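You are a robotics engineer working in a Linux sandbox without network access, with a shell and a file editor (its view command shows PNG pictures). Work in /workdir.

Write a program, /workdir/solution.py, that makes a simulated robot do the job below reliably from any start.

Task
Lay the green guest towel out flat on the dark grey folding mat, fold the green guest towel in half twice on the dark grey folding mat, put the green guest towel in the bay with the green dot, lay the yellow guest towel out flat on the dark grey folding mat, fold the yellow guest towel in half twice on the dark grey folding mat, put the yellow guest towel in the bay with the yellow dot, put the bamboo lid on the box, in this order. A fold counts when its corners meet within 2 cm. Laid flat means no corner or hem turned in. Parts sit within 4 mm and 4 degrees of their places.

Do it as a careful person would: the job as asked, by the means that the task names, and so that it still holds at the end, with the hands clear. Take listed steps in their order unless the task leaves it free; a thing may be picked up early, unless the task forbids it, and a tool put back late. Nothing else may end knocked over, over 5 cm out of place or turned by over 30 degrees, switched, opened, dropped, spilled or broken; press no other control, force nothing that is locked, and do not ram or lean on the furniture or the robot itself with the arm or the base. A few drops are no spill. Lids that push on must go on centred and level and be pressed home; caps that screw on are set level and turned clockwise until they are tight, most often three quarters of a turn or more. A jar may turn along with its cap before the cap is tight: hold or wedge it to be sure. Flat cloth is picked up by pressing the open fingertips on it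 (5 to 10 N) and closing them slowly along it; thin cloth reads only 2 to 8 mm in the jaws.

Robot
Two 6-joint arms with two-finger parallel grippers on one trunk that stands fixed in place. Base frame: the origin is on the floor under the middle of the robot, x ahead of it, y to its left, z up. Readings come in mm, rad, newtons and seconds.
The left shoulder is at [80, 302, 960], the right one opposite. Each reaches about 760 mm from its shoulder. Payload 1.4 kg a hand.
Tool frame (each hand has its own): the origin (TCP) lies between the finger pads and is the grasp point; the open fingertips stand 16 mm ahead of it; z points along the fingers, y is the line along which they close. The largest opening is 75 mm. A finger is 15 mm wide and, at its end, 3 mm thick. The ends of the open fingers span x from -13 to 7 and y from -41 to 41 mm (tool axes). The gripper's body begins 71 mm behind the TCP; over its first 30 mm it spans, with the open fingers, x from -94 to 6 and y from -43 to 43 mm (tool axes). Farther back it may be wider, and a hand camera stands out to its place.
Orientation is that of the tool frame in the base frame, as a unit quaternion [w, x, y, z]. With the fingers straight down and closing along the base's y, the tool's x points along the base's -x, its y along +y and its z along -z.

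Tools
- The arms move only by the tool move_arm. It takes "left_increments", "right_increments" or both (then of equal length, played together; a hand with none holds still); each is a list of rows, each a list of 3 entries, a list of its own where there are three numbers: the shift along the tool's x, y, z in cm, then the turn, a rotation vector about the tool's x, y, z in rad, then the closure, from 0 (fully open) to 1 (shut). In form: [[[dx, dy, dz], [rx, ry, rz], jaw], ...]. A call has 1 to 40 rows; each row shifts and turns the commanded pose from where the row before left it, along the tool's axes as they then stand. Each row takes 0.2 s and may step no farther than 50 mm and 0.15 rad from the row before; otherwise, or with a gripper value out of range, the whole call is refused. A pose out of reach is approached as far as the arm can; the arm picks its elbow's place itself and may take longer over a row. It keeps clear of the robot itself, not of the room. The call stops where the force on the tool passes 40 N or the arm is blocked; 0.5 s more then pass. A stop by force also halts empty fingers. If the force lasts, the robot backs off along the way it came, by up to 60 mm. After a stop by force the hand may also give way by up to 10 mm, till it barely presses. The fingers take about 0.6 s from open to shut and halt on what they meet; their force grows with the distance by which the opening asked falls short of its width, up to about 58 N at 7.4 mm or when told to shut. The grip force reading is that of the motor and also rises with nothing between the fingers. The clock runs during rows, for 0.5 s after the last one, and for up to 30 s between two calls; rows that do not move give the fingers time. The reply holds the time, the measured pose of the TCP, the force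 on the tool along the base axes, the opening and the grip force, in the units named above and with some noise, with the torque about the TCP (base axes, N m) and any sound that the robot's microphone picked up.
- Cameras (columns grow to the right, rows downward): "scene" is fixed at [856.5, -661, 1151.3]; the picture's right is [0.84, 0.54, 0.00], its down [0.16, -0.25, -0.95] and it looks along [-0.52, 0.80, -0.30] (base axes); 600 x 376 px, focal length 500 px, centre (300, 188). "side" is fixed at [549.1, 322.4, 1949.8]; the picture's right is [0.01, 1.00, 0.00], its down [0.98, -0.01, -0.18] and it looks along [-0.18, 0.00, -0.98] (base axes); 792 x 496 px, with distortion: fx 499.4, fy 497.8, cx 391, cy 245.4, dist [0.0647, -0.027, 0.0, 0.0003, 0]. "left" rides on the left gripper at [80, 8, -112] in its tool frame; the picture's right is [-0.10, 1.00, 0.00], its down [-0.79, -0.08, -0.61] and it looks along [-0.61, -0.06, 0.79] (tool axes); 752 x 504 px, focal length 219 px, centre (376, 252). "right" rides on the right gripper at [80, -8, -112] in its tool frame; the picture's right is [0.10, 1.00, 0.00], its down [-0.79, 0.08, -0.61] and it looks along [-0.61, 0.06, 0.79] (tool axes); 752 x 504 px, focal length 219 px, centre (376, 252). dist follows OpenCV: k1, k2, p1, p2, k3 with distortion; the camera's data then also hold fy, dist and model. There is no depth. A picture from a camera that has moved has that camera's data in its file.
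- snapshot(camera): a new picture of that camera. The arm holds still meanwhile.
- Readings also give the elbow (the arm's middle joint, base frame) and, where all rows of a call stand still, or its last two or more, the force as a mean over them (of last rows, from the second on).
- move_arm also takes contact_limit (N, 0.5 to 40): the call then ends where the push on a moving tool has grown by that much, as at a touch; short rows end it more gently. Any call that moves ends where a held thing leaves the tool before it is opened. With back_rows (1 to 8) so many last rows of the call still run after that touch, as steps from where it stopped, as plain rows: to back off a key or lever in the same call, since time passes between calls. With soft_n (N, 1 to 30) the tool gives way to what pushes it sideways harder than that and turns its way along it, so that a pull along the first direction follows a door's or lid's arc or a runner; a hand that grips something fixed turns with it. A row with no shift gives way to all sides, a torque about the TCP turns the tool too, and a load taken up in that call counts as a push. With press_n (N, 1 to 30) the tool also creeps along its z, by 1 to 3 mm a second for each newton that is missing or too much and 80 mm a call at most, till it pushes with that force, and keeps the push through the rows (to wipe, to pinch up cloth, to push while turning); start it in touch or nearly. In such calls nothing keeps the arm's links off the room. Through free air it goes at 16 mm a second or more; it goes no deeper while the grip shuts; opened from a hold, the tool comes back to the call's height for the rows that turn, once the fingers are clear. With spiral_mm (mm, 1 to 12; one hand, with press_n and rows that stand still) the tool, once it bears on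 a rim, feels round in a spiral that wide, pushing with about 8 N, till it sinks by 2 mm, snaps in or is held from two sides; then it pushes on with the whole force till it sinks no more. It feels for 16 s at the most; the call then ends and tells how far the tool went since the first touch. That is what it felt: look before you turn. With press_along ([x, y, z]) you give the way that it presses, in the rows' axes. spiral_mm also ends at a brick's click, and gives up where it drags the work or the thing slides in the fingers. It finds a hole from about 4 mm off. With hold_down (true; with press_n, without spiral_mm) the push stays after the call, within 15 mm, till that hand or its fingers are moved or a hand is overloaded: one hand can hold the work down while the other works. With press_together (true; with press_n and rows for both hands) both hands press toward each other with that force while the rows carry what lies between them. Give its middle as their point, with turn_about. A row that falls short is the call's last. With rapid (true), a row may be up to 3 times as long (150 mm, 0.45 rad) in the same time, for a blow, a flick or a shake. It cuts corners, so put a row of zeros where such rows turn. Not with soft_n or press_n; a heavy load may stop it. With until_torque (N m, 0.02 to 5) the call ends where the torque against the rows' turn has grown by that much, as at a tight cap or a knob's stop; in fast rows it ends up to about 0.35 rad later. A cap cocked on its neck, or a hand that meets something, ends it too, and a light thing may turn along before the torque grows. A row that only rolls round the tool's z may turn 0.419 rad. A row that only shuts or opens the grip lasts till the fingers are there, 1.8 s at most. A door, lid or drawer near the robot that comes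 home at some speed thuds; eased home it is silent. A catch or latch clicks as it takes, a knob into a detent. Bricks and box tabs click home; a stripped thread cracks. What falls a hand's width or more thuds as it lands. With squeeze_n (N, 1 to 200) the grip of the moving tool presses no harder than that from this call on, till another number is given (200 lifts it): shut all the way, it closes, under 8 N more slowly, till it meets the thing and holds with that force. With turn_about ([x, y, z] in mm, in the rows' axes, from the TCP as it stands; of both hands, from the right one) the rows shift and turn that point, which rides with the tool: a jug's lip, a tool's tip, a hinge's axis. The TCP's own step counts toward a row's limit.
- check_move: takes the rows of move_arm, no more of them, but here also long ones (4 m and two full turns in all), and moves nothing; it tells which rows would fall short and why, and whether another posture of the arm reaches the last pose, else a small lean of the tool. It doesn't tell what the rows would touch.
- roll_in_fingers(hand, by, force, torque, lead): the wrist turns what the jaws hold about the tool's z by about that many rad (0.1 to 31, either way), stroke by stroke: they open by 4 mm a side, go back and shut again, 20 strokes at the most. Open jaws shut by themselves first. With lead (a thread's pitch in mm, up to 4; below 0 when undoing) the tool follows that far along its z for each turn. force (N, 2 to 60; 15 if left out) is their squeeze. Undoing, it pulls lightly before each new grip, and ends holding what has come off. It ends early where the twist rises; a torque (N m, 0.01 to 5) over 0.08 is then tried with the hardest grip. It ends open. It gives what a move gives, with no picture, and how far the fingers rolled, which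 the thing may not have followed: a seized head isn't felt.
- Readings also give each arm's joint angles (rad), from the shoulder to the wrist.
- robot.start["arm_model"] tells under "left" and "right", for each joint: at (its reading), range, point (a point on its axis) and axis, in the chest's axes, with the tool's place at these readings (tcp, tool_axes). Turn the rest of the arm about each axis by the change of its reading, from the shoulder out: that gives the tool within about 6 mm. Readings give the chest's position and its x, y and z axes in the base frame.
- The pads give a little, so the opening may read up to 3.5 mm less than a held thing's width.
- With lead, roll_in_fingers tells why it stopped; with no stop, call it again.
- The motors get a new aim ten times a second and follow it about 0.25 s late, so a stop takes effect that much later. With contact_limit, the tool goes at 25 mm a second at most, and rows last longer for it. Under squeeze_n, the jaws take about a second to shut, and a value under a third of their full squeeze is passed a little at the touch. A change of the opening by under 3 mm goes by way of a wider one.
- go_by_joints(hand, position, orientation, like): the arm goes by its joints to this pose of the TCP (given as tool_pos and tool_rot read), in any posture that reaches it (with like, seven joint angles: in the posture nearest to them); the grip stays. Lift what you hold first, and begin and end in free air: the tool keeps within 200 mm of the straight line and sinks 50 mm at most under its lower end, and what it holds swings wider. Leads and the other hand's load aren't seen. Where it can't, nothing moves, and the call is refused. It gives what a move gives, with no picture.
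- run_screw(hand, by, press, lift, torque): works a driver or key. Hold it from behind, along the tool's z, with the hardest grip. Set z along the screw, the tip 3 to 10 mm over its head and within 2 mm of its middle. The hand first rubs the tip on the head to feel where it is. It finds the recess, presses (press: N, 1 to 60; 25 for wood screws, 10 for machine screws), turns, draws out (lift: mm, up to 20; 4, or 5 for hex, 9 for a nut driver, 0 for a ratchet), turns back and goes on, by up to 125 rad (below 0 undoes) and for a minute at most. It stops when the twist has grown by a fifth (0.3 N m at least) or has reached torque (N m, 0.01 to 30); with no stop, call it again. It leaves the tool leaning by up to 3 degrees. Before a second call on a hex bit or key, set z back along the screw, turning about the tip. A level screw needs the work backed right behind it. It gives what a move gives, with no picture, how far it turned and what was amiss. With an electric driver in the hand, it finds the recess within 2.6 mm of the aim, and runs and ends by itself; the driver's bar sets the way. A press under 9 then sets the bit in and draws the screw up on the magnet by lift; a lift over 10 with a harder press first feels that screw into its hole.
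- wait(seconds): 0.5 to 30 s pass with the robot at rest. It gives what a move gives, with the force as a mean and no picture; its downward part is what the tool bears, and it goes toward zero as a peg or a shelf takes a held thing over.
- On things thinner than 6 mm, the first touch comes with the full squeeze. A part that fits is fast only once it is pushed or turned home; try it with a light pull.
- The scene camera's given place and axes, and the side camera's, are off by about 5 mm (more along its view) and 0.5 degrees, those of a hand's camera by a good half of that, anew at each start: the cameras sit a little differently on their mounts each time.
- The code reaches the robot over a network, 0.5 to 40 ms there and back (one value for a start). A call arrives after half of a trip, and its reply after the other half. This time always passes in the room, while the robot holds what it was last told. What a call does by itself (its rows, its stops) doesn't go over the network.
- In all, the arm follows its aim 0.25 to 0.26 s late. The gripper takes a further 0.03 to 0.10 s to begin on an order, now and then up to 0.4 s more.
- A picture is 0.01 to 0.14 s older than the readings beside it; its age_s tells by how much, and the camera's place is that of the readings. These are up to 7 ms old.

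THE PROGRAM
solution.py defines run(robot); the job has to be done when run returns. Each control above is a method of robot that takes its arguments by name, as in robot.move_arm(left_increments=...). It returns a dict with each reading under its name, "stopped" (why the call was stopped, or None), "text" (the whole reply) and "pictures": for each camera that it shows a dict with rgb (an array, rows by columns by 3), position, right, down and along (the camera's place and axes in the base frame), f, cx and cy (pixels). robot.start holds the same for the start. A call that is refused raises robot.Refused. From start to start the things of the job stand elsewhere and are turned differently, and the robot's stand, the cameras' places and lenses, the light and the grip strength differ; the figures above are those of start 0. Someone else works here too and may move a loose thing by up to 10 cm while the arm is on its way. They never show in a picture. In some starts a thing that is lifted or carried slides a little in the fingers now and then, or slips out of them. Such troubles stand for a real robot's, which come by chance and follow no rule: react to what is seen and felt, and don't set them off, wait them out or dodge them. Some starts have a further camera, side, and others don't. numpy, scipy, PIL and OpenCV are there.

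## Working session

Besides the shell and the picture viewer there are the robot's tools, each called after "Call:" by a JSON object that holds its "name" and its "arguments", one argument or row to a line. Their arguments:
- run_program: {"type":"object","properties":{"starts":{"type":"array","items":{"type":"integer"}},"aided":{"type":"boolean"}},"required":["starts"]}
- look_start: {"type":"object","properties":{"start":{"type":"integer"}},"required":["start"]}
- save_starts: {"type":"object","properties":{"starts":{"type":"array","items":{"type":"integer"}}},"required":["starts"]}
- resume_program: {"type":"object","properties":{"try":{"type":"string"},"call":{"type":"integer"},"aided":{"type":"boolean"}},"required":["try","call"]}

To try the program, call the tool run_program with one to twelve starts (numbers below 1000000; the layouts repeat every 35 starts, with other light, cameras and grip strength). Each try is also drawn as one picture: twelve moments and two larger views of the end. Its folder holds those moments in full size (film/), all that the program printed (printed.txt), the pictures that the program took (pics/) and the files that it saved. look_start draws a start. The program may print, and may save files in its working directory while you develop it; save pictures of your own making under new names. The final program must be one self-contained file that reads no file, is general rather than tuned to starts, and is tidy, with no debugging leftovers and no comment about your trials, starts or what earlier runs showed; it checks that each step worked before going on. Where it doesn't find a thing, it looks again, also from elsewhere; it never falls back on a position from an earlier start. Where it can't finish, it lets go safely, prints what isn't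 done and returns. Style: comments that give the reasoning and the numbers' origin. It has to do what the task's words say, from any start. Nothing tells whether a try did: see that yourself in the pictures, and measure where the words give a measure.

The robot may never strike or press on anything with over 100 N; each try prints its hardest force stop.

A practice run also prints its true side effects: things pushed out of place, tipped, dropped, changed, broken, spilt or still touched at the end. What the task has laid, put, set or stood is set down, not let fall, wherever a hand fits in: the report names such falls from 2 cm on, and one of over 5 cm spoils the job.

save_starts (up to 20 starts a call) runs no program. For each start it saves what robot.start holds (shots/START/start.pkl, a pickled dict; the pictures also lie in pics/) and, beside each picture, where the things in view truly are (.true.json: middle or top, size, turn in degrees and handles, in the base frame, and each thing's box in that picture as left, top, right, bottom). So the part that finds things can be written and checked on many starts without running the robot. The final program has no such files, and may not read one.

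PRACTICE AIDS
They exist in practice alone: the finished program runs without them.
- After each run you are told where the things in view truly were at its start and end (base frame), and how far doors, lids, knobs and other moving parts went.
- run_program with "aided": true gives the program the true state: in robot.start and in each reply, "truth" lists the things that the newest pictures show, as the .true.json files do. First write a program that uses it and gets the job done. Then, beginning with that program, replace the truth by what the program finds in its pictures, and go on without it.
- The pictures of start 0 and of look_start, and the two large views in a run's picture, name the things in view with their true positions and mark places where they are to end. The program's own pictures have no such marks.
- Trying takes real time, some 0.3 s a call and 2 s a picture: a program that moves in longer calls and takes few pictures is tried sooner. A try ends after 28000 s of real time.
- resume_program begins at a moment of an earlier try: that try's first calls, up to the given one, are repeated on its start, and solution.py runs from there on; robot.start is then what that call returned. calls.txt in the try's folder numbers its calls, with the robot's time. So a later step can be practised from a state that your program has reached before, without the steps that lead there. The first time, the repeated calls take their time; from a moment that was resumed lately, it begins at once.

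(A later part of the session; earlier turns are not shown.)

Call:
{"name": "run_program", "arguments": {
  "starts": [107,110,114,116,118,121,125,127,131,134,136,138],
  "aided": true
}}

```text
start 107: the program ran to its end; ended at 1236 s after 941 calls; force stops 3, the hardest at 40 N; side effects: none; picture: runs/065_start107/film.png
truly, at the start (base frame, mm): green guest towel middle [463.0, 152.0, 756.0], its own corners [[463.0, 207.0, 743.0], [392.0, 158.0, 743.0], [470.0, 22.0, 747.0], [580.0, 229.0, 777.0]], 44% lying open; dark grey folding mat top [415.0, 5.0, 740.0], turned -90.0 degrees; bay with the green dot top [335.0, 365.0, 746.0], turned -90.0 degrees; yellow guest towel middle [385.0, -138.0, 754.0], its own corners [[426.0, -129.0, 743.0], [338.0, -201.0, 743.0], [366.0, -108.0, 772.0], [508.0, -44.0, 743.0]], 49% lying open; bay with the yellow dot top [505.0, 365.0, 746.0], turned -90.0 degrees; bamboo lid middle [404.0, -323.0, 758.0], turned -85.0 degrees; bamboo towel box middle [420.0, 365.0, 767.0], turned -90.0 degrees
truly, at the end (base frame, mm): green guest towel middle [334.0, 364.0, 762.0], its own corners [[386.0, 424.0, 751.0], [391.0, 423.0, 770.0], [396.0, 438.0, 761.0], [389.0, 423.0, 756.0]], 27% lying open; dark grey folding mat top [415.0, 5.0, 740.0], turned -90.0 degrees; yellow guest towel middle [504.0, 363.0, 761.0], its own corners [[566.0, 434.0, 761.0], [558.0, 420.0, 776.0], [567.0, 415.0, 749.0], [555.0, 425.0, 751.0]], 26% lying open; bay with the yellow dot top [505.0, 365.0, 746.0], turned -90.0 degrees; bamboo lid middle [417.0, 1.0, 758.0], turned -90.0 degrees; bamboo towel box middle [420.0, 365.0, 767.0], turned -90.0 degrees; blue t-shirt middle [727.0, -228.0, 780.0], its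 own corners (two of the hem, then the upper outer ends) [[738.0, -225.0, 789.0], [694.0, -366.0, 781.0], [739.0, -257.0, 840.0], [586.0, -131.0, 742.0]], the middle of its top edge [632.0, -215.0, 766.0], 15% lying open

start 110: the program ran to its end; ended at 549 s after 646 calls; force stops 0; side effects: towel green is still touched; picture: runs/065_start110/film.png
truly, at the start (base frame, mm): green guest towel middle [414.0, 118.0, 758.0], its own corners [[424.0, 165.0, 743.0], [341.0, 141.0, 743.0], [383.0, 7.0, 743.0], [542.0, 162.0, 776.0]], 41% lying open; dark grey folding mat top [415.0, -45.0, 740.0], turned -90.0 degrees; bay with the green dot top [335.0, 315.0, 746.0], turned -90.0 degrees; yellow guest towel middle [397.0, -193.0, 754.0], its own corners [[445.0, -187.0, 743.0], [353.0, -251.0, 744.0], [390.0, -141.0, 748.0], [508.0, -83.0, 743.0]], 47% lying open; bay with the yellow dot top [505.0, 315.0, 746.0], turned -90.0 degrees; bamboo lid middle [421.0, -426.0, 758.0], turned -91.0 degrees; bamboo towel box middle [420.0, 315.0, 767.0], turned -90.0 degrees
truly, at the end (base frame, mm): green guest towel middle [276.0, 366.0, 866.0], its own corners [[195.0, 326.0, 891.0], [341.0, 394.0, 749.0], [308.0, 335.0, 749.0], [225.0, 394.0, 894.0]], 15% lying open; dark grey folding mat top [415.0, -45.0, 740.0], turned -90.0 degrees; bay with the green dot top [335.0, 315.0, 746.0], turned -90.0 degrees; yellow guest towel middle [305.0, -255.0, 761.0], its own corners [[256.0, -245.0, 757.0], [367.0, -283.0, 749.0], [358.0, -163.0, 744.0], [364.0, -239.0, 770.0]], 27% lying open; bay with the yellow dot top [505.0, 315.0, 746.0], turned -90.0 degrees; bamboo lid middle [421.0, -426.0, 758.0], turned -91.0 degrees; bamboo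 towel box middle [420.0, 315.0, 767.0], turned -90.0 degrees; red t-shirt middle [430.0, 578.0, 770.0], its own corners (two of the hem, then the upper outer ends) [[383.0, 743.0, 750.0], [447.0, 658.0, 810.0], [558.0, 621.0, 751.0], [331.0, 671.0, 782.0]], the middle of its top edge [493.0, 428.0, 752.0], 19% lying open
Stopped: the green towel is not folded and in its bay. Not done: the green towel, the yellow towel, the lid.

start 114: the program ran to its end; ended at 1034 s after 763 calls; force stops 0; side effects: none; picture: runs/065_start114/film.png
truly, at the start (base frame, mm): green guest towel middle [454.0, 20.0, 757.0], its own corners [[458.0, 72.0, 743.0], [380.0, 33.0, 743.0], [445.0, -99.0, 748.0], [581.0, 86.0, 773.0]], 43% lying open; dark grey folding mat top [415.0, -145.0, 740.0], turned -90.0 degrees; bay with the green dot top [335.0, 215.0, 746.0], turned -90.0 degrees; yellow guest towel middle [390.0, -273.0, 754.0], its own corners [[437.0, -267.0, 743.0], [345.0, -332.0, 743.0], [371.0, -238.0, 766.0], [513.0, -179.0, 743.0]], 49% lying open; bay with the yellow dot top [505.0, 215.0, 746.0], turned -90.0 degrees; bamboo lid middle [412.0, -467.0, 758.0], turned -92.0 degrees; bamboo towel box middle [420.0, 215.0, 767.0], turned -90.0 degrees
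truly, at the end (base frame, mm): green guest towel middle [430.0, -58.0, 743.0], its own corners [[307.0, 71.0, 743.0], [306.0, -188.0, 747.0], [560.0, -179.0, 746.0], [555.0, 72.0, 744.0]], 98% lying open; dark grey folding mat top [415.0, -145.0, 740.0], turned -90.0 degrees; bay with the green dot top [335.0, 215.0, 746.0], turned -90.0 degrees; yellow guest towel middle [370.0, -354.0, 756.0], its own corners [[428.0, -314.0, 752.0], [520.0, -333.0, 748.0], [402.0, -269.0, 750.0], [313.0, -318.0, 751.0]], 46% lying open; bay with the yellow dot top [505.0, 215.0, 746.0], turned -90.0 degrees; bamboo lid middle [412.0, -467.0, 758.0], turned -92.0 degrees; bamboo towel box middle [420.0, 215.0, 767.0], turned -90.0 degrees; blue t-shirt middle [727.0, -378.0, 780.0], its own corners (two of the hem, then the upper outer ends) [[738.0, -375.0, 789.0], [694.0, -516.0, 781.0], [738.0, -407.0, 841.0], [585.0, -281.0, 743.0]], the middle of its top edge [631.0, -366.0, 767.0], 15% lying open; red t-shirt middle [430.0, 478.0, 770.0], its own corners (two of the hem, then the upper outer ends) [[382.0, 643.0, 750.0], [447.0, 558.0, 810.0], [558.0, 521.0, 751.0], [331.0, 571.0, 782.0]], the middle of its top edge [493.0, 328.0, 752.0], 19% lying open

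start 116: the program ran to its end; ended at 567 s after 667 calls; force stops 0; side effects: towel green is still touched; picture: runs/065_start116/film.png
truly, at the start (base frame, mm): green guest towel middle [378.0, 5.0, 757.0], its own corners [[380.0, 58.0, 743.0], [303.0, 19.0, 743.0], [376.0, -122.0, 747.0], [505.0, 75.0, 771.0]], 44% lying open; dark grey folding mat top [365.0, -145.0, 740.0], turned -90.0 degrees; bay with the green dot top [285.0, 215.0, 746.0], turned -90.0 degrees; yellow guest towel middle [383.0, -280.0, 755.0], its own corners [[421.0, -269.0, 743.0], [344.0, -345.0, 743.0], [360.0, -255.0, 774.0], [494.0, -174.0, 743.0]], 47% lying open; bay with the yellow dot top [455.0, 215.0, 746.0], turned -90.0 degrees; bamboo lid middle [365.0, -499.0, 758.0], turned -94.0 degrees; bamboo towel box middle [370.0, 215.0, 767.0], turned -90.0 degrees; blue t-shirt middle [677.0, -378.0, 780.0], its own corners (two of the hem, then the upper outer ends) [[688.0, -375.0, 789.0], [644.0, -516.0, 781.0], [689.0, -406.0, 840.0], [535.0, -281.0, 743.0]], the middle of its top edge [581.0, -366.0, 768.0], 15% lying open
truly, at the end (base frame, mm): green guest towel middle [262.0, 347.0, 862.0], its own corners [[200.0, 458.0, 887.0], [270.0, 265.0, 751.0], [286.0, 275.0, 755.0], [214.0, 454.0, 909.0]], 20% lying open; dark grey folding mat top [365.0, -145.0, 740.0], turned -90.0 degrees; bay with the green dot top [285.0, 215.0, 746.0], turned -90.0 degrees; yellow guest towel middle [354.0, -345.0, 753.0], its own corners [[424.0, -351.0, 751.0], [483.0, -306.0, 749.0], [442.0, -306.0, 767.0], [233.0, -272.0, 767.0]], 46% lying open; bay with the yellow dot top [455.0, 215.0, 746.0], turned -90.0 degrees; bamboo lid middle [365.0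, -499.0, 758.0], turned -94.0 degrees; red t-shirt middle [380.0, 478.0, 770.0], its own corners (two of the hem, then the upper outer ends) [[332.0, 643.0, 750.0], [397.0, 558.0, 810.0], [508.0, 521.0, 751.0], [281.0, 571.0, 782.0]], the middle of its top edge [443.0, 328.0, 752.0], 19% lying open; bamboo towel box middle [370.0, 215.0, 767.0], turned -90.0 degrees
Stopped: the green towel is not folded and in its bay. Not done: the green towel, the yellow towel, the lid.

start 118: the program ran to its end; ended at 1145 s after 855 calls; force stops 1, the hardest at 40 N; side effects: towel green is still touched; picture: runs/065_start118/film.png
truly, at the start (base frame, mm): green guest towel middle [478.0, 158.0, 757.0], its own corners [[480.0, 210.0, 743.0], [404.0, 170.0, 743.0], [477.0, 32.0, 747.0], [601.0, 229.0, 772.0]], 43% lying open; dark grey folding mat top [465.0, 5.0, 740.0], turned -90.0 degrees; bay with the green dot top [385.0, 365.0, 746.0], turned -90.0 degrees; yellow guest towel middle [425.0, -130.0, 756.0], its own corners [[469.0, -132.0, 743.0], [359.0, -173.0, 743.0], [411.0, -109.0, 771.0], [568.0, -73.0, 743.0]], 46% lying open; bay with the yellow dot top [555.0, 365.0, 746.0], turned -90.0 degrees; bamboo lid middle [450.0, -359.0, 758.0], turned -86.0 degrees; bamboo towel box middle [470.0, 365.0, 767.0], turned -90.0 degrees
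truly, at the end (base frame, mm): green guest towel middle [443.0, 104.0, 756.0], its own corners [[507.0, 160.0, 746.0], [488.0, 113.0, 785.0], [501.0, 166.0, 782.0], [495.0, 163.0, 751.0]], 25% lying open; dark grey folding mat top [465.0, 5.0, 740.0], turned -90.0 degrees; bay with the green dot top [385.0, 365.0, 746.0], turned -90.0 degrees; yellow guest towel middle [330.0, -190.0, 760.0], its own corners [[289.0, -183.0, 752.0], [412.0, -162.0, 743.0], [400.0, -174.0, 743.0], [378.0, -184.0, 760.0]], 25% lying open; bay with the yellow dot top [555.0, 365.0, 746.0], turned -90.0 degrees; bamboo lid middle [450.0, -359.0, 758.0], turned -86.0 degrees; bamboo towel box middle [470.0, 365.0, 767.0], turned -90.0 degrees

start 121: the program ran to its end; ended at 1057 s after 818 calls; force stops 0; side effects: none; picture: runs/065_start121/film.png
truly, at the start (base frame, mm): green guest towel middle [482.0, -7.0, 758.0], its own corners [[488.0, 44.0, 743.0], [410.0, 9.0, 743.0], [466.0, -117.0, 743.0], [609.0, 56.0, 769.0]], 41% lying open; dark grey folding mat top [465.0, -145.0, 740.0], turned -90.0 degrees; bay with the green dot top [385.0, 215.0, 746.0], turned -90.0 degrees; yellow guest towel middle [455.0, -296.0, 755.0], its own corners [[509.0, -290.0, 743.0], [410.0, -348.0, 743.0], [443.0, -226.0, 749.0], [566.0, -202.0, 743.0]], 43% lying open; bay with the yellow dot top [555.0, 215.0, 746.0], turned -90.0 degrees; bamboo lid middle [454.0, -482.0, 758.0], turned -93.0 degrees; bamboo towel box middle [470.0, 215.0, 767.0], turned -90.0 degrees
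truly, at the end (base frame, mm): green guest towel middle [422.0, -47.0, 748.0], its own corners [[324.0, 71.0, 743.0], [309.0, -179.0, 745.0], [557.0, -139.0, 743.0], [489.0, 29.0, 743.0]], 75% lying open; dark grey folding mat top [465.0, -145.0, 740.0], turned -90.0 degrees; bay with the green dot top [385.0, 215.0, 746.0], turned -90.0 degrees; yellow guest towel middle [371.0, -328.0, 752.0], its own corners [[447.0, -359.0, 753.0], [517.0, -350.0, 747.0], [436.0, -344.0, 752.0], [319.0, -367.0, 758.0]], 43% lying open; bay with the yellow dot top [555.0, 215.0, 746.0], turned -90.0 degrees; bamboo lid middle [454.0, -482.0, 758.0], turned -93.0 degrees; bamboo towel box middle [470.0, 215.0, 767.0], turned -90.0 degrees

start 125: the program ran to its end; ended at 651 s after 507 calls; force stops 0; side effects: none; picture: runs/065_start125/film.png
truly, at the start (base frame, mm): green guest towel middle [592.0, 63.0, 757.0], its own corners [[600.0, 114.0, 743.0], [522.0, 81.0, 743.0], [576.0, -58.0, 747.0], [717.0, 123.0, 774.0]], 42% lying open; dark grey folding mat top [515.0, -95.0, 740.0], turned -90.0 degrees; bay with the green dot top [435.0, 265.0, 746.0], turned -90.0 degrees; yellow guest towel middle [465.0, -205.0, 754.0], its own corners [[512.0, -196.0, 743.0], [419.0, -261.0, 743.0], [453.0, -145.0, 748.0], [572.0, -91.0, 743.0]], 48% lying open; bay with the yellow dot top [605.0, 265.0, 746.0], turned -90.0 degrees; bamboo lid middle [506.0, -472.0, 758.0], turned -93.0 degrees; bamboo towel box middle [520.0, 265.0, 767.0], turned -90.0 degrees
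truly, at the end (base frame, mm): green guest towel middle [440.0, 242.0, 767.0], its own corners [[522.0, 159.0, 794.0], [502.0, 302.0, 762.0], [504.0, 313.0, 754.0], [492.0, 309.0, 749.0]], 30% lying open; dark grey folding mat top [515.0, -95.0, 740.0], turned -90.0 degrees; bay with the green dot top [435.0, 265.0, 746.0], turned -90.0 degrees; yellow guest towel middle [615.0, 259.0, 761.0], its own corners [[652.0, 333.0, 750.0], [640.0, 335.0, 761.0], [646.0, 336.0, 768.0], [651.0, 321.0, 777.0]], 26% lying open; bay with the yellow dot top [605.0, 265.0, 746.0], turned -90.0 degrees; bamboo lid middle [520.0, 266.0, 809.0], turned -90.0 degrees; bamboo towel box middle [520.0, 265.0, 767.0], turned -90.0 degrees; red t-shirt middle [530.0, 528.0, 770.0], its own corners (two of the hem, then the upper outer ends) [[482.0, 693.0, 750.0], [547.0, 608.0, 810.0], [658.0, 571.0, 751.0], [431.0, 621.0, 782.0]], the middle of its top edge [593.0, 378.0, 752.0], 19% lying open

start 127: the program ran to its end; ended at 1192 s after 1020 calls; force stops 0; side effects: none; picture: runs/065_start127/film.png
truly, at the start (base frame, mm): green guest towel middle [409.0, 10.0, 759.0], its own corners [[401.0, 69.0, 743.0], [335.0, 14.0, 743.0], [418.0, -115.0, 743.0], [508.0, 90.0, 780.0]], 40% lying open; dark grey folding mat top [415.0, -145.0, 740.0], turned -90.0 degrees; bay with the green dot top [335.0, 215.0, 746.0], turned -90.0 degrees; yellow guest towel middle [352.0, -264.0, 755.0], its own corners [[401.0, -254.0, 743.0], [311.0, -317.0, 744.0], [340.0, -199.0, 749.0], [460.0, -174.0, 743.0]], 43% lying open; bay with the yellow dot top [505.0, 215.0, 746.0], turned -90.0 degrees; bamboo lid middle [416.0, -468.0, 758.0], turned -91.0 degrees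; bamboo towel box middle [420.0, 215.0, 767.0], turned -90.0 degrees
truly, at the end (base frame, mm): green guest towel middle [325.0, 214.0, 762.0], its own corners [[389.0, 256.0, 768.0], [381.0, 272.0, 768.0], [383.0, 269.0, 761.0], [381.0, 272.0, 749.0]], 25% lying open; dark grey folding mat top [415.0, -145.0, 740.0], turned -90.0 degrees; bay with the green dot top [335.0, 215.0, 746.0], turned -90.0 degrees; yellow guest towel middle [497.0, 207.0, 759.0], its own corners [[575.0, 172.0, 749.0], [568.0, 162.0, 755.0], [573.0, 156.0, 764.0], [571.0, 173.0, 773.0]], 26% lying open; bay with the yellow dot top [505.0, 215.0, 746.0], turned -90.0 degrees; bamboo lid middle [420.0, 216.0, 804.0], turned -90.0 degrees; red t-shirt middle [430.0, 478.0, 770.0], its own corners (two of the hem, then the upper outer ends) [[382.0, 643.0, 750.0], [447.0, 558.0, 810.0], [558.0, 521.0, 751.0], [331.0, 571.0, 782.0]], the middle of its top edge [493.0, 328.0, 752.0], 19% lying open; bamboo towel box middle [420.0, 215.0, 767.0], turned -90.0 degrees

start 131: the program ran to its end; ended at 1168 s after 842 calls; force stops 0; side effects: none; picture: runs/065_start131/film.png
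truly, at the start (base frame, mm): green guest towel middle [417.0, -8.0, 758.0], its own corners [[419.0, 45.0, 743.0], [343.0, 0.0, 743.0], [419.0, -131.0, 748.0], [538.0, 69.0, 770.0]], 43% lying open; dark grey folding mat top [415.0, -145.0, 740.0], turned -90.0 degrees; bay with the green dot top [335.0, 215.0, 746.0], turned -90.0 degrees; yellow guest towel middle [419.0, -303.0, 755.0], its own corners [[460.0, -294.0, 743.0], [373.0, -365.0, 743.0], [412.0, -259.0, 762.0], [538.0, -204.0, 743.0]], 48% lying open; bay with the yellow dot top [505.0, 215.0, 746.0], turned -90.0 degrees; bamboo lid middle [417.0, -522.0, 758.0], turned -86.0 degrees; bamboo towel box middle [420.0, 215.0, 767.0], turned -90.0 degrees
truly, at the end (base frame, mm): green guest towel middle [382.0, -112.0, 750.0], its own corners [[338.0, -137.0, 761.0], [375.0, -31.0, 765.0], [505.0, -11.0, 743.0], [354.0, -14.0, 761.0]], 47% lying open; dark grey folding mat top [415.0, -145.0, 740.0], turned -90.0 degrees; bay with the green dot top [335.0, 215.0, 746.0], turned -90.0 degrees; yellow guest towel middle [371.0, -322.0, 751.0], its own corners [[455.0, -358.0, 759.0], [505.0, -363.0, 750.0], [413.0, -350.0, 748.0], [321.0, -378.0, 759.0]], 43% lying open; bay with the yellow dot top [505.0, 215.0, 746.0], turned -90.0 degrees; bamboo lid middle [417.0, -522.0, 758.0], turned -86.0 degrees; bamboo towel box middle [420.0, 215.0, 767.0], turned -90.0 degrees; red t-shirt middle [430.0, 478.0, 770.0], its own corners (two of the hem, then the upper outer ends) [[382.0, 643.0, 750.0], [447.0, 558.0, 810.0], [558.0, 521.0, 751.0], [331.0, 571.0, 782.0]], the middle of its top edge [493.0, 328.0, 752.0], 19% lying open; blue t-shirt middle [726.0, -378.0, 780.0], its own corners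 (two of the hem, then the upper outer ends) [[738.0, -375.0, 789.0], [694.0, -517.0, 781.0], [736.0, -409.0, 839.0], [585.0, -281.0, 743.0]], the middle of its top edge [633.0, -365.0, 762.0], 15% lying open

start 134: the program ran to its end; ended at 1062 s after 767 calls; force stops 0; side effects: none; picture: runs/065_start134/film.png
truly, at the start (base frame, mm): green guest towel middle [499.0, 14.0, 766.0], its own corners [[507.0, 48.0, 743.0], [429.0, 11.0, 743.0], [440.0, 14.0, 831.0], [631.0, 78.0, 752.0]], 25% lying open; dark grey folding mat top [465.0, -145.0, 740.0], turned -90.0 degrees; bay with the green dot top [385.0, 215.0, 746.0], turned -90.0 degrees; yellow guest towel middle [482.0, -264.0, 755.0], its own corners [[535.0, -258.0, 743.0], [437.0, -318.0, 743.0], [470.0, -196.0, 749.0], [589.0, -166.0, 743.0]], 44% lying open; bay with the yellow dot top [555.0, 215.0, 746.0], turned -90.0 degrees; bamboo lid middle [466.0, -480.0, 758.0], turned -92.0 degrees; bamboo towel box middle [470.0, 215.0, 767.0], turned -90.0 degrees
truly, at the end (base frame, mm): green guest towel middle [430.0, -66.0, 743.0], its own corners [[583.0, 32.0, 744.0], [331.0, 87.0, 743.0], [285.0, -166.0, 743.0], [532.0, -218.0, 743.0]], 100% lying open; dark grey folding mat top [465.0, -145.0, 740.0], turned -90.0 degrees; yellow guest towel middle [381.0, -338.0, 753.0], its own corners [[465.0, -365.0, 761.0], [524.0, -309.0, 747.0], [453.0, -308.0, 763.0], [340.0, -373.0, 767.0]], 47% lying open; bay with the yellow dot top [555.0, 215.0, 746.0], turned -90.0 degrees; bamboo lid middle [466.0, -480.0, 758.0], turned -92.0 degrees; bamboo towel box middle [470.0, 215.0, 767.0], turned -90.0 degrees; blue t-shirt middle [777.0, -378.0, 780.0],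 its own corners (two of the hem, then the upper outer ends) [[788.0, -375.0, 789.0], [744.0, -516.0, 781.0], [789.0, -407.0, 840.0], [635.0, -281.0, 743.0]], the middle of its top edge [681.0, -366.0, 768.0], 15% lying open; red t-shirt middle [480.0, 478.0, 770.0], its own corners (two of the hem, then the upper outer ends) [[432.0, 643.0, 750.0], [497.0, 558.0, 810.0], [608.0, 521.0, 751.0], [381.0, 571.0, 782.0]], the middle of its top edge [543.0, 328.0, 752.0], 19% lying open

start 136: the program ran to its end; ended at 1070 s after 784 calls; force stops 0; side effects: none; picture: runs/065_start136/film.png
truly, at the start (base frame, mm): green guest towel middle [412.0, 120.0, 760.0], its own corners [[409.0, 171.0, 743.0], [339.0, 117.0, 743.0], [422.0, -3.0, 744.0], [521.0, 205.0, 775.0]], 42% lying open; dark grey folding mat top [365.0, -45.0, 740.0], turned -90.0 degrees; bay with the green dot top [285.0, 315.0, 746.0], turned -90.0 degrees; yellow guest towel middle [327.0, -189.0, 754.0], its own corners [[365.0, -179.0, 743.0], [274.0, -241.0, 742.0], [316.0, -107.0, 763.0], [450.0, -98.0, 743.0]], 48% lying open; bay with the yellow dot top [455.0, 315.0, 746.0], turned -90.0 degrees; bamboo lid middle [362.0, -365.0, 758.0], turned -92.0 degrees; bamboo towel box middle [370.0, 315.0, 767.0], turned -90.0 degrees; blue t-shirt middle [677.0, -278.0, 780.0], its own corners (two of the hem, then the upper outer ends) [[688.0, -275.0, 789.0], [644.0, -416.0, 781.0], [689.0, -306.0, 840.0], [536.0, -181.0, 743.0]], the middle of its top edge [581.0, -266.0, 768.0], 15% lying open; red t-shirt middle [380.0, 578.0, 770.0], its own corners (two of the hem, then the upper outer ends) [[333.0, 743.0, 750.0], [397.0, 658.0, 810.0], [508.0, 621.0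, 751.0], [281.0, 671.0, 782.0]], the middle of its top edge [443.0, 428.0, 752.0], 19% lying open
truly, at the end (base frame, mm): green guest towel middle [280.0, 312.0, 761.0], its own corners [[341.0, 376.0, 750.0], [338.0, 359.0, 772.0], [339.0, 376.0, 762.0], [332.0, 378.0, 755.0]], 25% lying open; dark grey folding mat top [365.0, -45.0, 740.0], turned -90.0 degrees; bay with the green dot top [285.0, 315.0, 746.0], turned -90.0 degrees; yellow guest towel middle [451.0, 321.0, 758.0], its own corners [[517.0, 380.0, 762.0], [511.0, 366.0, 770.0], [522.0, 377.0, 749.0], [507.0, 384.0, 753.0]], 26% lying open; bay with the yellow dot top [455.0, 315.0, 746.0], turned -90.0 degrees; bamboo lid middle [362.0, -365.0, 758.0], turned -92.0 degrees; bamboo towel box middle [370.0, 315.0, 767.0], turned -90.0 degrees; red t-shirt middle [380.0, 578.0, 770.0], its own corners (two of the hem, then the upper outer ends) [[333.0, 743.0, 750.0], [397.0, 658.0, 810.0], [508.0, 621.0, 751.0], [281.0, 671.0, 782.0]], the middle of its top edge [443.0, 428.0, 752.0], 19% lying open

start 138: the program ran to its end; ended at 558 s after 458 calls; force stops 1, the hardest at 40 N; side effects: none; picture: runs/065_start138/film.png
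truly, at the start (base frame, mm): green guest towel middle [545.0, 66.0, 757.0], its own corners [[544.0, 118.0, 743.0], [469.0, 74.0, 743.0], [546.0, -59.0, 747.0], [664.0, 143.0, 774.0]], 43% lying open; dark grey folding mat top [465.0, -95.0, 740.0], turned -90.0 degrees; bay with the green dot top [385.0, 265.0, 746.0], turned -90.0 degrees; yellow guest towel middle [430.0, -192.0, 754.0], its own corners [[481.0, -187.0, 743.0], [385.0, -244.0, 743.0], [418.0, -122.0, 749.0], [539.0, -84.0, 743.0]], 46% lying open; bay with the yellow dot top [555.0, 265.0, 746.0], turned -90.0 degrees; bamboo lid middle [479.0, -436.0, 758.0], turned -95.0 degrees; bamboo towel box middle [470.0, 265.0, 767.0], turned -90.0 degrees
truly, at the end (base frame, mm): green guest towel middle [382.0, 258.0, 759.0], its own corners [[446.0, 318.0, 751.0], [431.0, 312.0, 775.0], [440.0, 321.0, 770.0], [436.0, 324.0, 760.0]], 26% lying open; dark grey folding mat top [465.0, -95.0, 740.0], turned -90.0 degrees; bay with the green dot top [385.0, 265.0, 746.0], turned -90.0 degrees; yellow guest towel middle [549.0, 260.0, 758.0], its own corners [[607.0, 319.0, 771.0], [615.0, 318.0, 749.0], [599.0, 327.0, 753.0], [604.0, 324.0, 763.0]], 27% lying open; bay with the yellow dot top [555.0, 265.0, 746.0], turned -90.0 degrees; bamboo lid middle [470.0, 265.0, 804.0], turned -90.0 degrees; bamboo towel box middle [470.0, 265.0, 767.0], turned -90.0 degrees; red t-shirt middle [480.0, 528.0, 770.0], its own corners (two of the hem, then the upper outer ends) [[432.0, 693.0, 750.0], [497.0, 608.0, 810.0], [608.0, 571.0, 751.0], [381.0, 621.0, 782.0]], the middle of its top edge [543.0, 378.0, 752.0], 19% lying open
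```

```bash
cd /workdir && cat > st2.py <<'E'
import glob,re,sys
for d in sorted(glob.glob('runs/'+sys.argv[1]+'*')):
    out=[]
    for l in open(d+'/log.txt'):
        m=re.match(r'\[(\d+)/([\d.]+)\] *(.*)',l)
        if not m: out.append(l.strip()); continue
        t=int(float(m[2])); l=m[3]
        if l.startswith('SHAPE'): out.append(l.split('area ')[1][:4].lstrip('0')+('□' if 'far-left' in l else ''))
        elif l.startswith('ROOM'): out.append('room')
        elif l.startswith('strip side'): out.append('\n   %d STRIP%s u%s'%(t,'' if 'side 1' in l else '(R)',l.split('uneven ')[1].split('.')[0]))
        elif l.startswith('CHECK stack') or l.startswith('CHECK bay'): w=l.split(); out.append('%s %s/%s'%(w[1].upper(),w[4],w[8]))
        elif l.startswith('trouble'): out.append('<%s>'%l[8:50] if 'apart' not in l else 'x')
        elif l.startswith('done'): out.append('\n  **%d %s**'%(t,l))
        elif l.startswith(('TAKE','FINISHED','time up','CRASH','pressed')): out.append('%d %s'%(t,l))
    s=' '.join(out); s=re.sub(r'(<[^>]*> )\1+',lambda m:'%s*%d '%(m[1],len(m[0])//len(m[1])),s)
    print('==',d[5:],s)
E
python st2.py 065
```

```text
== 065_start107 .47 room .47 1.02□ 1.06□ 
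   156 STRIP u16 STACK 15/19 BAY 17/17 
  **222 done green** .25 .49 .78 .96 1.02□ 1.04□ 
   455 STRIP u18 STACK 18/19 BAY 31/29 x 533 TAKE OUT .40 .69 1.00□ 1.02□ 
   705 STRIP u12 STACK 12/16 BAY 22/22 x 776 TAKE OUT .47 <a move ended early: stopped in row 6 (righ> .46 1.04□ 1.06□ 
   922 STRIP u15 <the end of the strip is not wholly in the > 
   956 STRIP u17 STACK 15/20 BAY 18/18 
  **1026 done yellow** 1114 pressed -0.83 3.21 <a move ended early: stopped in row 2 (left> 1203 pressed -1.64 -3.66 1235 time up
== 065_start110 .44 room .44 1.05□ <the green towel was not found> *40 <the green towel is not folded and in its b> 548 FINISHED
== 065_start114 .46 room .46 1.05□ 
   129 STRIP u33 x 1.03□ 1.07□ 
   217 STRIP(R) u24 x 1.03□ 
   300 STRIP(R) u23 x 1.04□ 
   375 STRIP(R) u28 x 1.04□ 
   451 STRIP(R) u25 x 1.03□ 1.06□ 
   544 STRIP(R) u25 x 1.04□ 
   630 STRIP(R) u28 x 1.03□ 1.07□ 
   725 STRIP(R) u24 x 1.04□ 
   814 STRIP(R) u27 x 1.03□ 1.05□ 
   910 STRIP(R) u27 x 1.03□ 
   997 STRIP(R) u26 x 1033 time up
== 065_start116 .48 room .48 1.04□ 1.06□ <the green towel was not found> *40 <the green towel is not folded and in its b> 567 FINISHED
== 065_start118 .47 room .47 .99□ 1.07□ 
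   148 STRIP u17 STACK 20/20 x .67 .90□ .94□ .96□ .98□ .97□ .97□ 1.04□ 1.04□ 1.07□ 
   433 STRIP u13 STACK 14/14 BAY 28/28 x 498 TAKE OUT .58 .98□ 1.02□ 1.04□ 1.07□ 1.07□ 1.07□ 1.07□ 1.07□ 1.03□ 1.06□ 
   729 STRIP u17 STACK 23/22 x <a move ended early: stopped in row 9 (left> .31 .35 .37 <a move ended early: stopped in row 4 (left> .38 .46 .76 1.03□ 1.07□ 
   1037 STRIP u30 x 1.04□ 
   1122 STRIP u16 1145 time up
== 065_start121 .43 room .43 room .43 1.01□ 1.05□ 1.06□ 
   171 STRIP u19 x 1.05□ 
   244 STRIP u17 STACK 17/25 BAY 40/28 x 315 TAKE OUT .42 .37 .41 .34 .38 .89 .87 <the towel is not in the fingers> .87 .87 .94 .86 .76 .95 .92 .96□ <the green towel does not lie flat> .96□ .96□ .97□ .97□ .98□ .80 .81□ .81 1057 time up
== 065_start125 .45 room .45 room .45 .83 .76 1.04□ 1.07□ 1.07□ 
   238 STRIP u17 STACK 13/16 BAY 9/158 
  **311 done green** .29 .42 .55 1.01□ 1.05□ 1.07□ 
   487 STRIP u12 STACK 15/14 BAY 19/18 
  **562 done yellow** 644 pressed 0.65 -3.57 650 FINISHED
== 065_start127 .44 room .44 room .44 1.03 .99 1.06□ 
   226 STRIP u13 STACK 17/18 BAY 19/18 
  **290 done green** .27 .41 .90 1.02□ 1.03□ 
   458 STRIP u18 STACK 17/30 BAY 35/32 x 524 TAKE OUT .36 .84 .94□ .94□ .99□ .97□ 1.02□ .99□ 1.03□ 1.03□ 1.03□ 1.06□ 1.07□ 1.07□ 1.07□ <the yellow towel does not lie flat> 1.06□ 1.07□ 1.06□ 1.07□ 1.07□ 1.06□ 1.07□ 1.02□ 1.05□ 
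   953 STRIP(R) u14 STACK 13/15 BAY 17/16 
  **1021 done yellow** 1106 pressed 5.31 -2.53 1186 pressed -1.71 -3.97 1192 FINISHED
== 065_start131 .47 room .47 room .47 1.06□ 
   156 STRIP u18 STACK 21/22 x .49 .69 .96□ .99□ 1.01□ 1.01□ 1.02□ 1.02□ 1.03□ 1.04□ <no hand reaches an end of the strip> .54 .69 1.05□ 
   520 STRIP u13 STACK 17/19 BAY 23/22 x 590 TAKE OUT .55 .46 .66 1.03□ <no hand reaches an end of the strip> .54 .41 .62 .96 1.05□ <no hand reaches an end of the strip> .53 .68 .98□ 1.05□ 1.09□ 
   1108 STRIP u15 STACK 19/21 x .49 1168 time up
== 065_start134 .25 room <the towel is not in the fingers> .25 .41 .44 <a move ended early: out of reach> .39 .37 .33 .38 .59 <a move ended early: out of reach> .53 .75 <a move ended early: out of reach> 1.01□ 1.03□ 1.03□ 1.06□ <the green towel does not lie flat> 1.07□ 1.07□ 1.07□ 1.06□ 
   513 STRIP(R) u15 STACK 12/14 BAY 22/15 x 586 TAKE OUT .42 .51 .81□ .81□ .82□ .82□ .82□ 1.04□ 
   826 STRIP(R) u21 x 1.03□ 1.05□ 
   923 STRIP(R) u20 x 1.01 .99□ 1.03□ 1.02□ 1.07□ 1061 time up
== 065_start136 .43 room .43 .63 .72 1.03□ 
   213 STRIP u18 STACK 14/15 BAY 21/20 
  **273 done green** .27 .56 .61 .95□ .96□ .99□ .99□ .98□ 1.05□ 
   492 STRIP u15 STACK 16/18 BAY 34/32 x 558 TAKE OUT .50 .49 .55 .45 .41 .48 .48 .44 .47 .40 .99□ 1.06□ 1.06□ 
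   1001 STRIP u14 STACK 17/17 BAY 17/18 
  **1069 done yellow** 1069 time up
== 065_start138 .46 room .46 1.03□ 1.07□ 
   143 STRIP u16 STACK 12/11 BAY 16/16 
  **205 done green** .25 .63 .82 .99□ 1.03□ 1.06□ 
   396 STRIP u15 STACK 14/19 BAY 6/18 
  **468 done yellow** 552 pressed -1.47 -0.94 558 FINISHED
```

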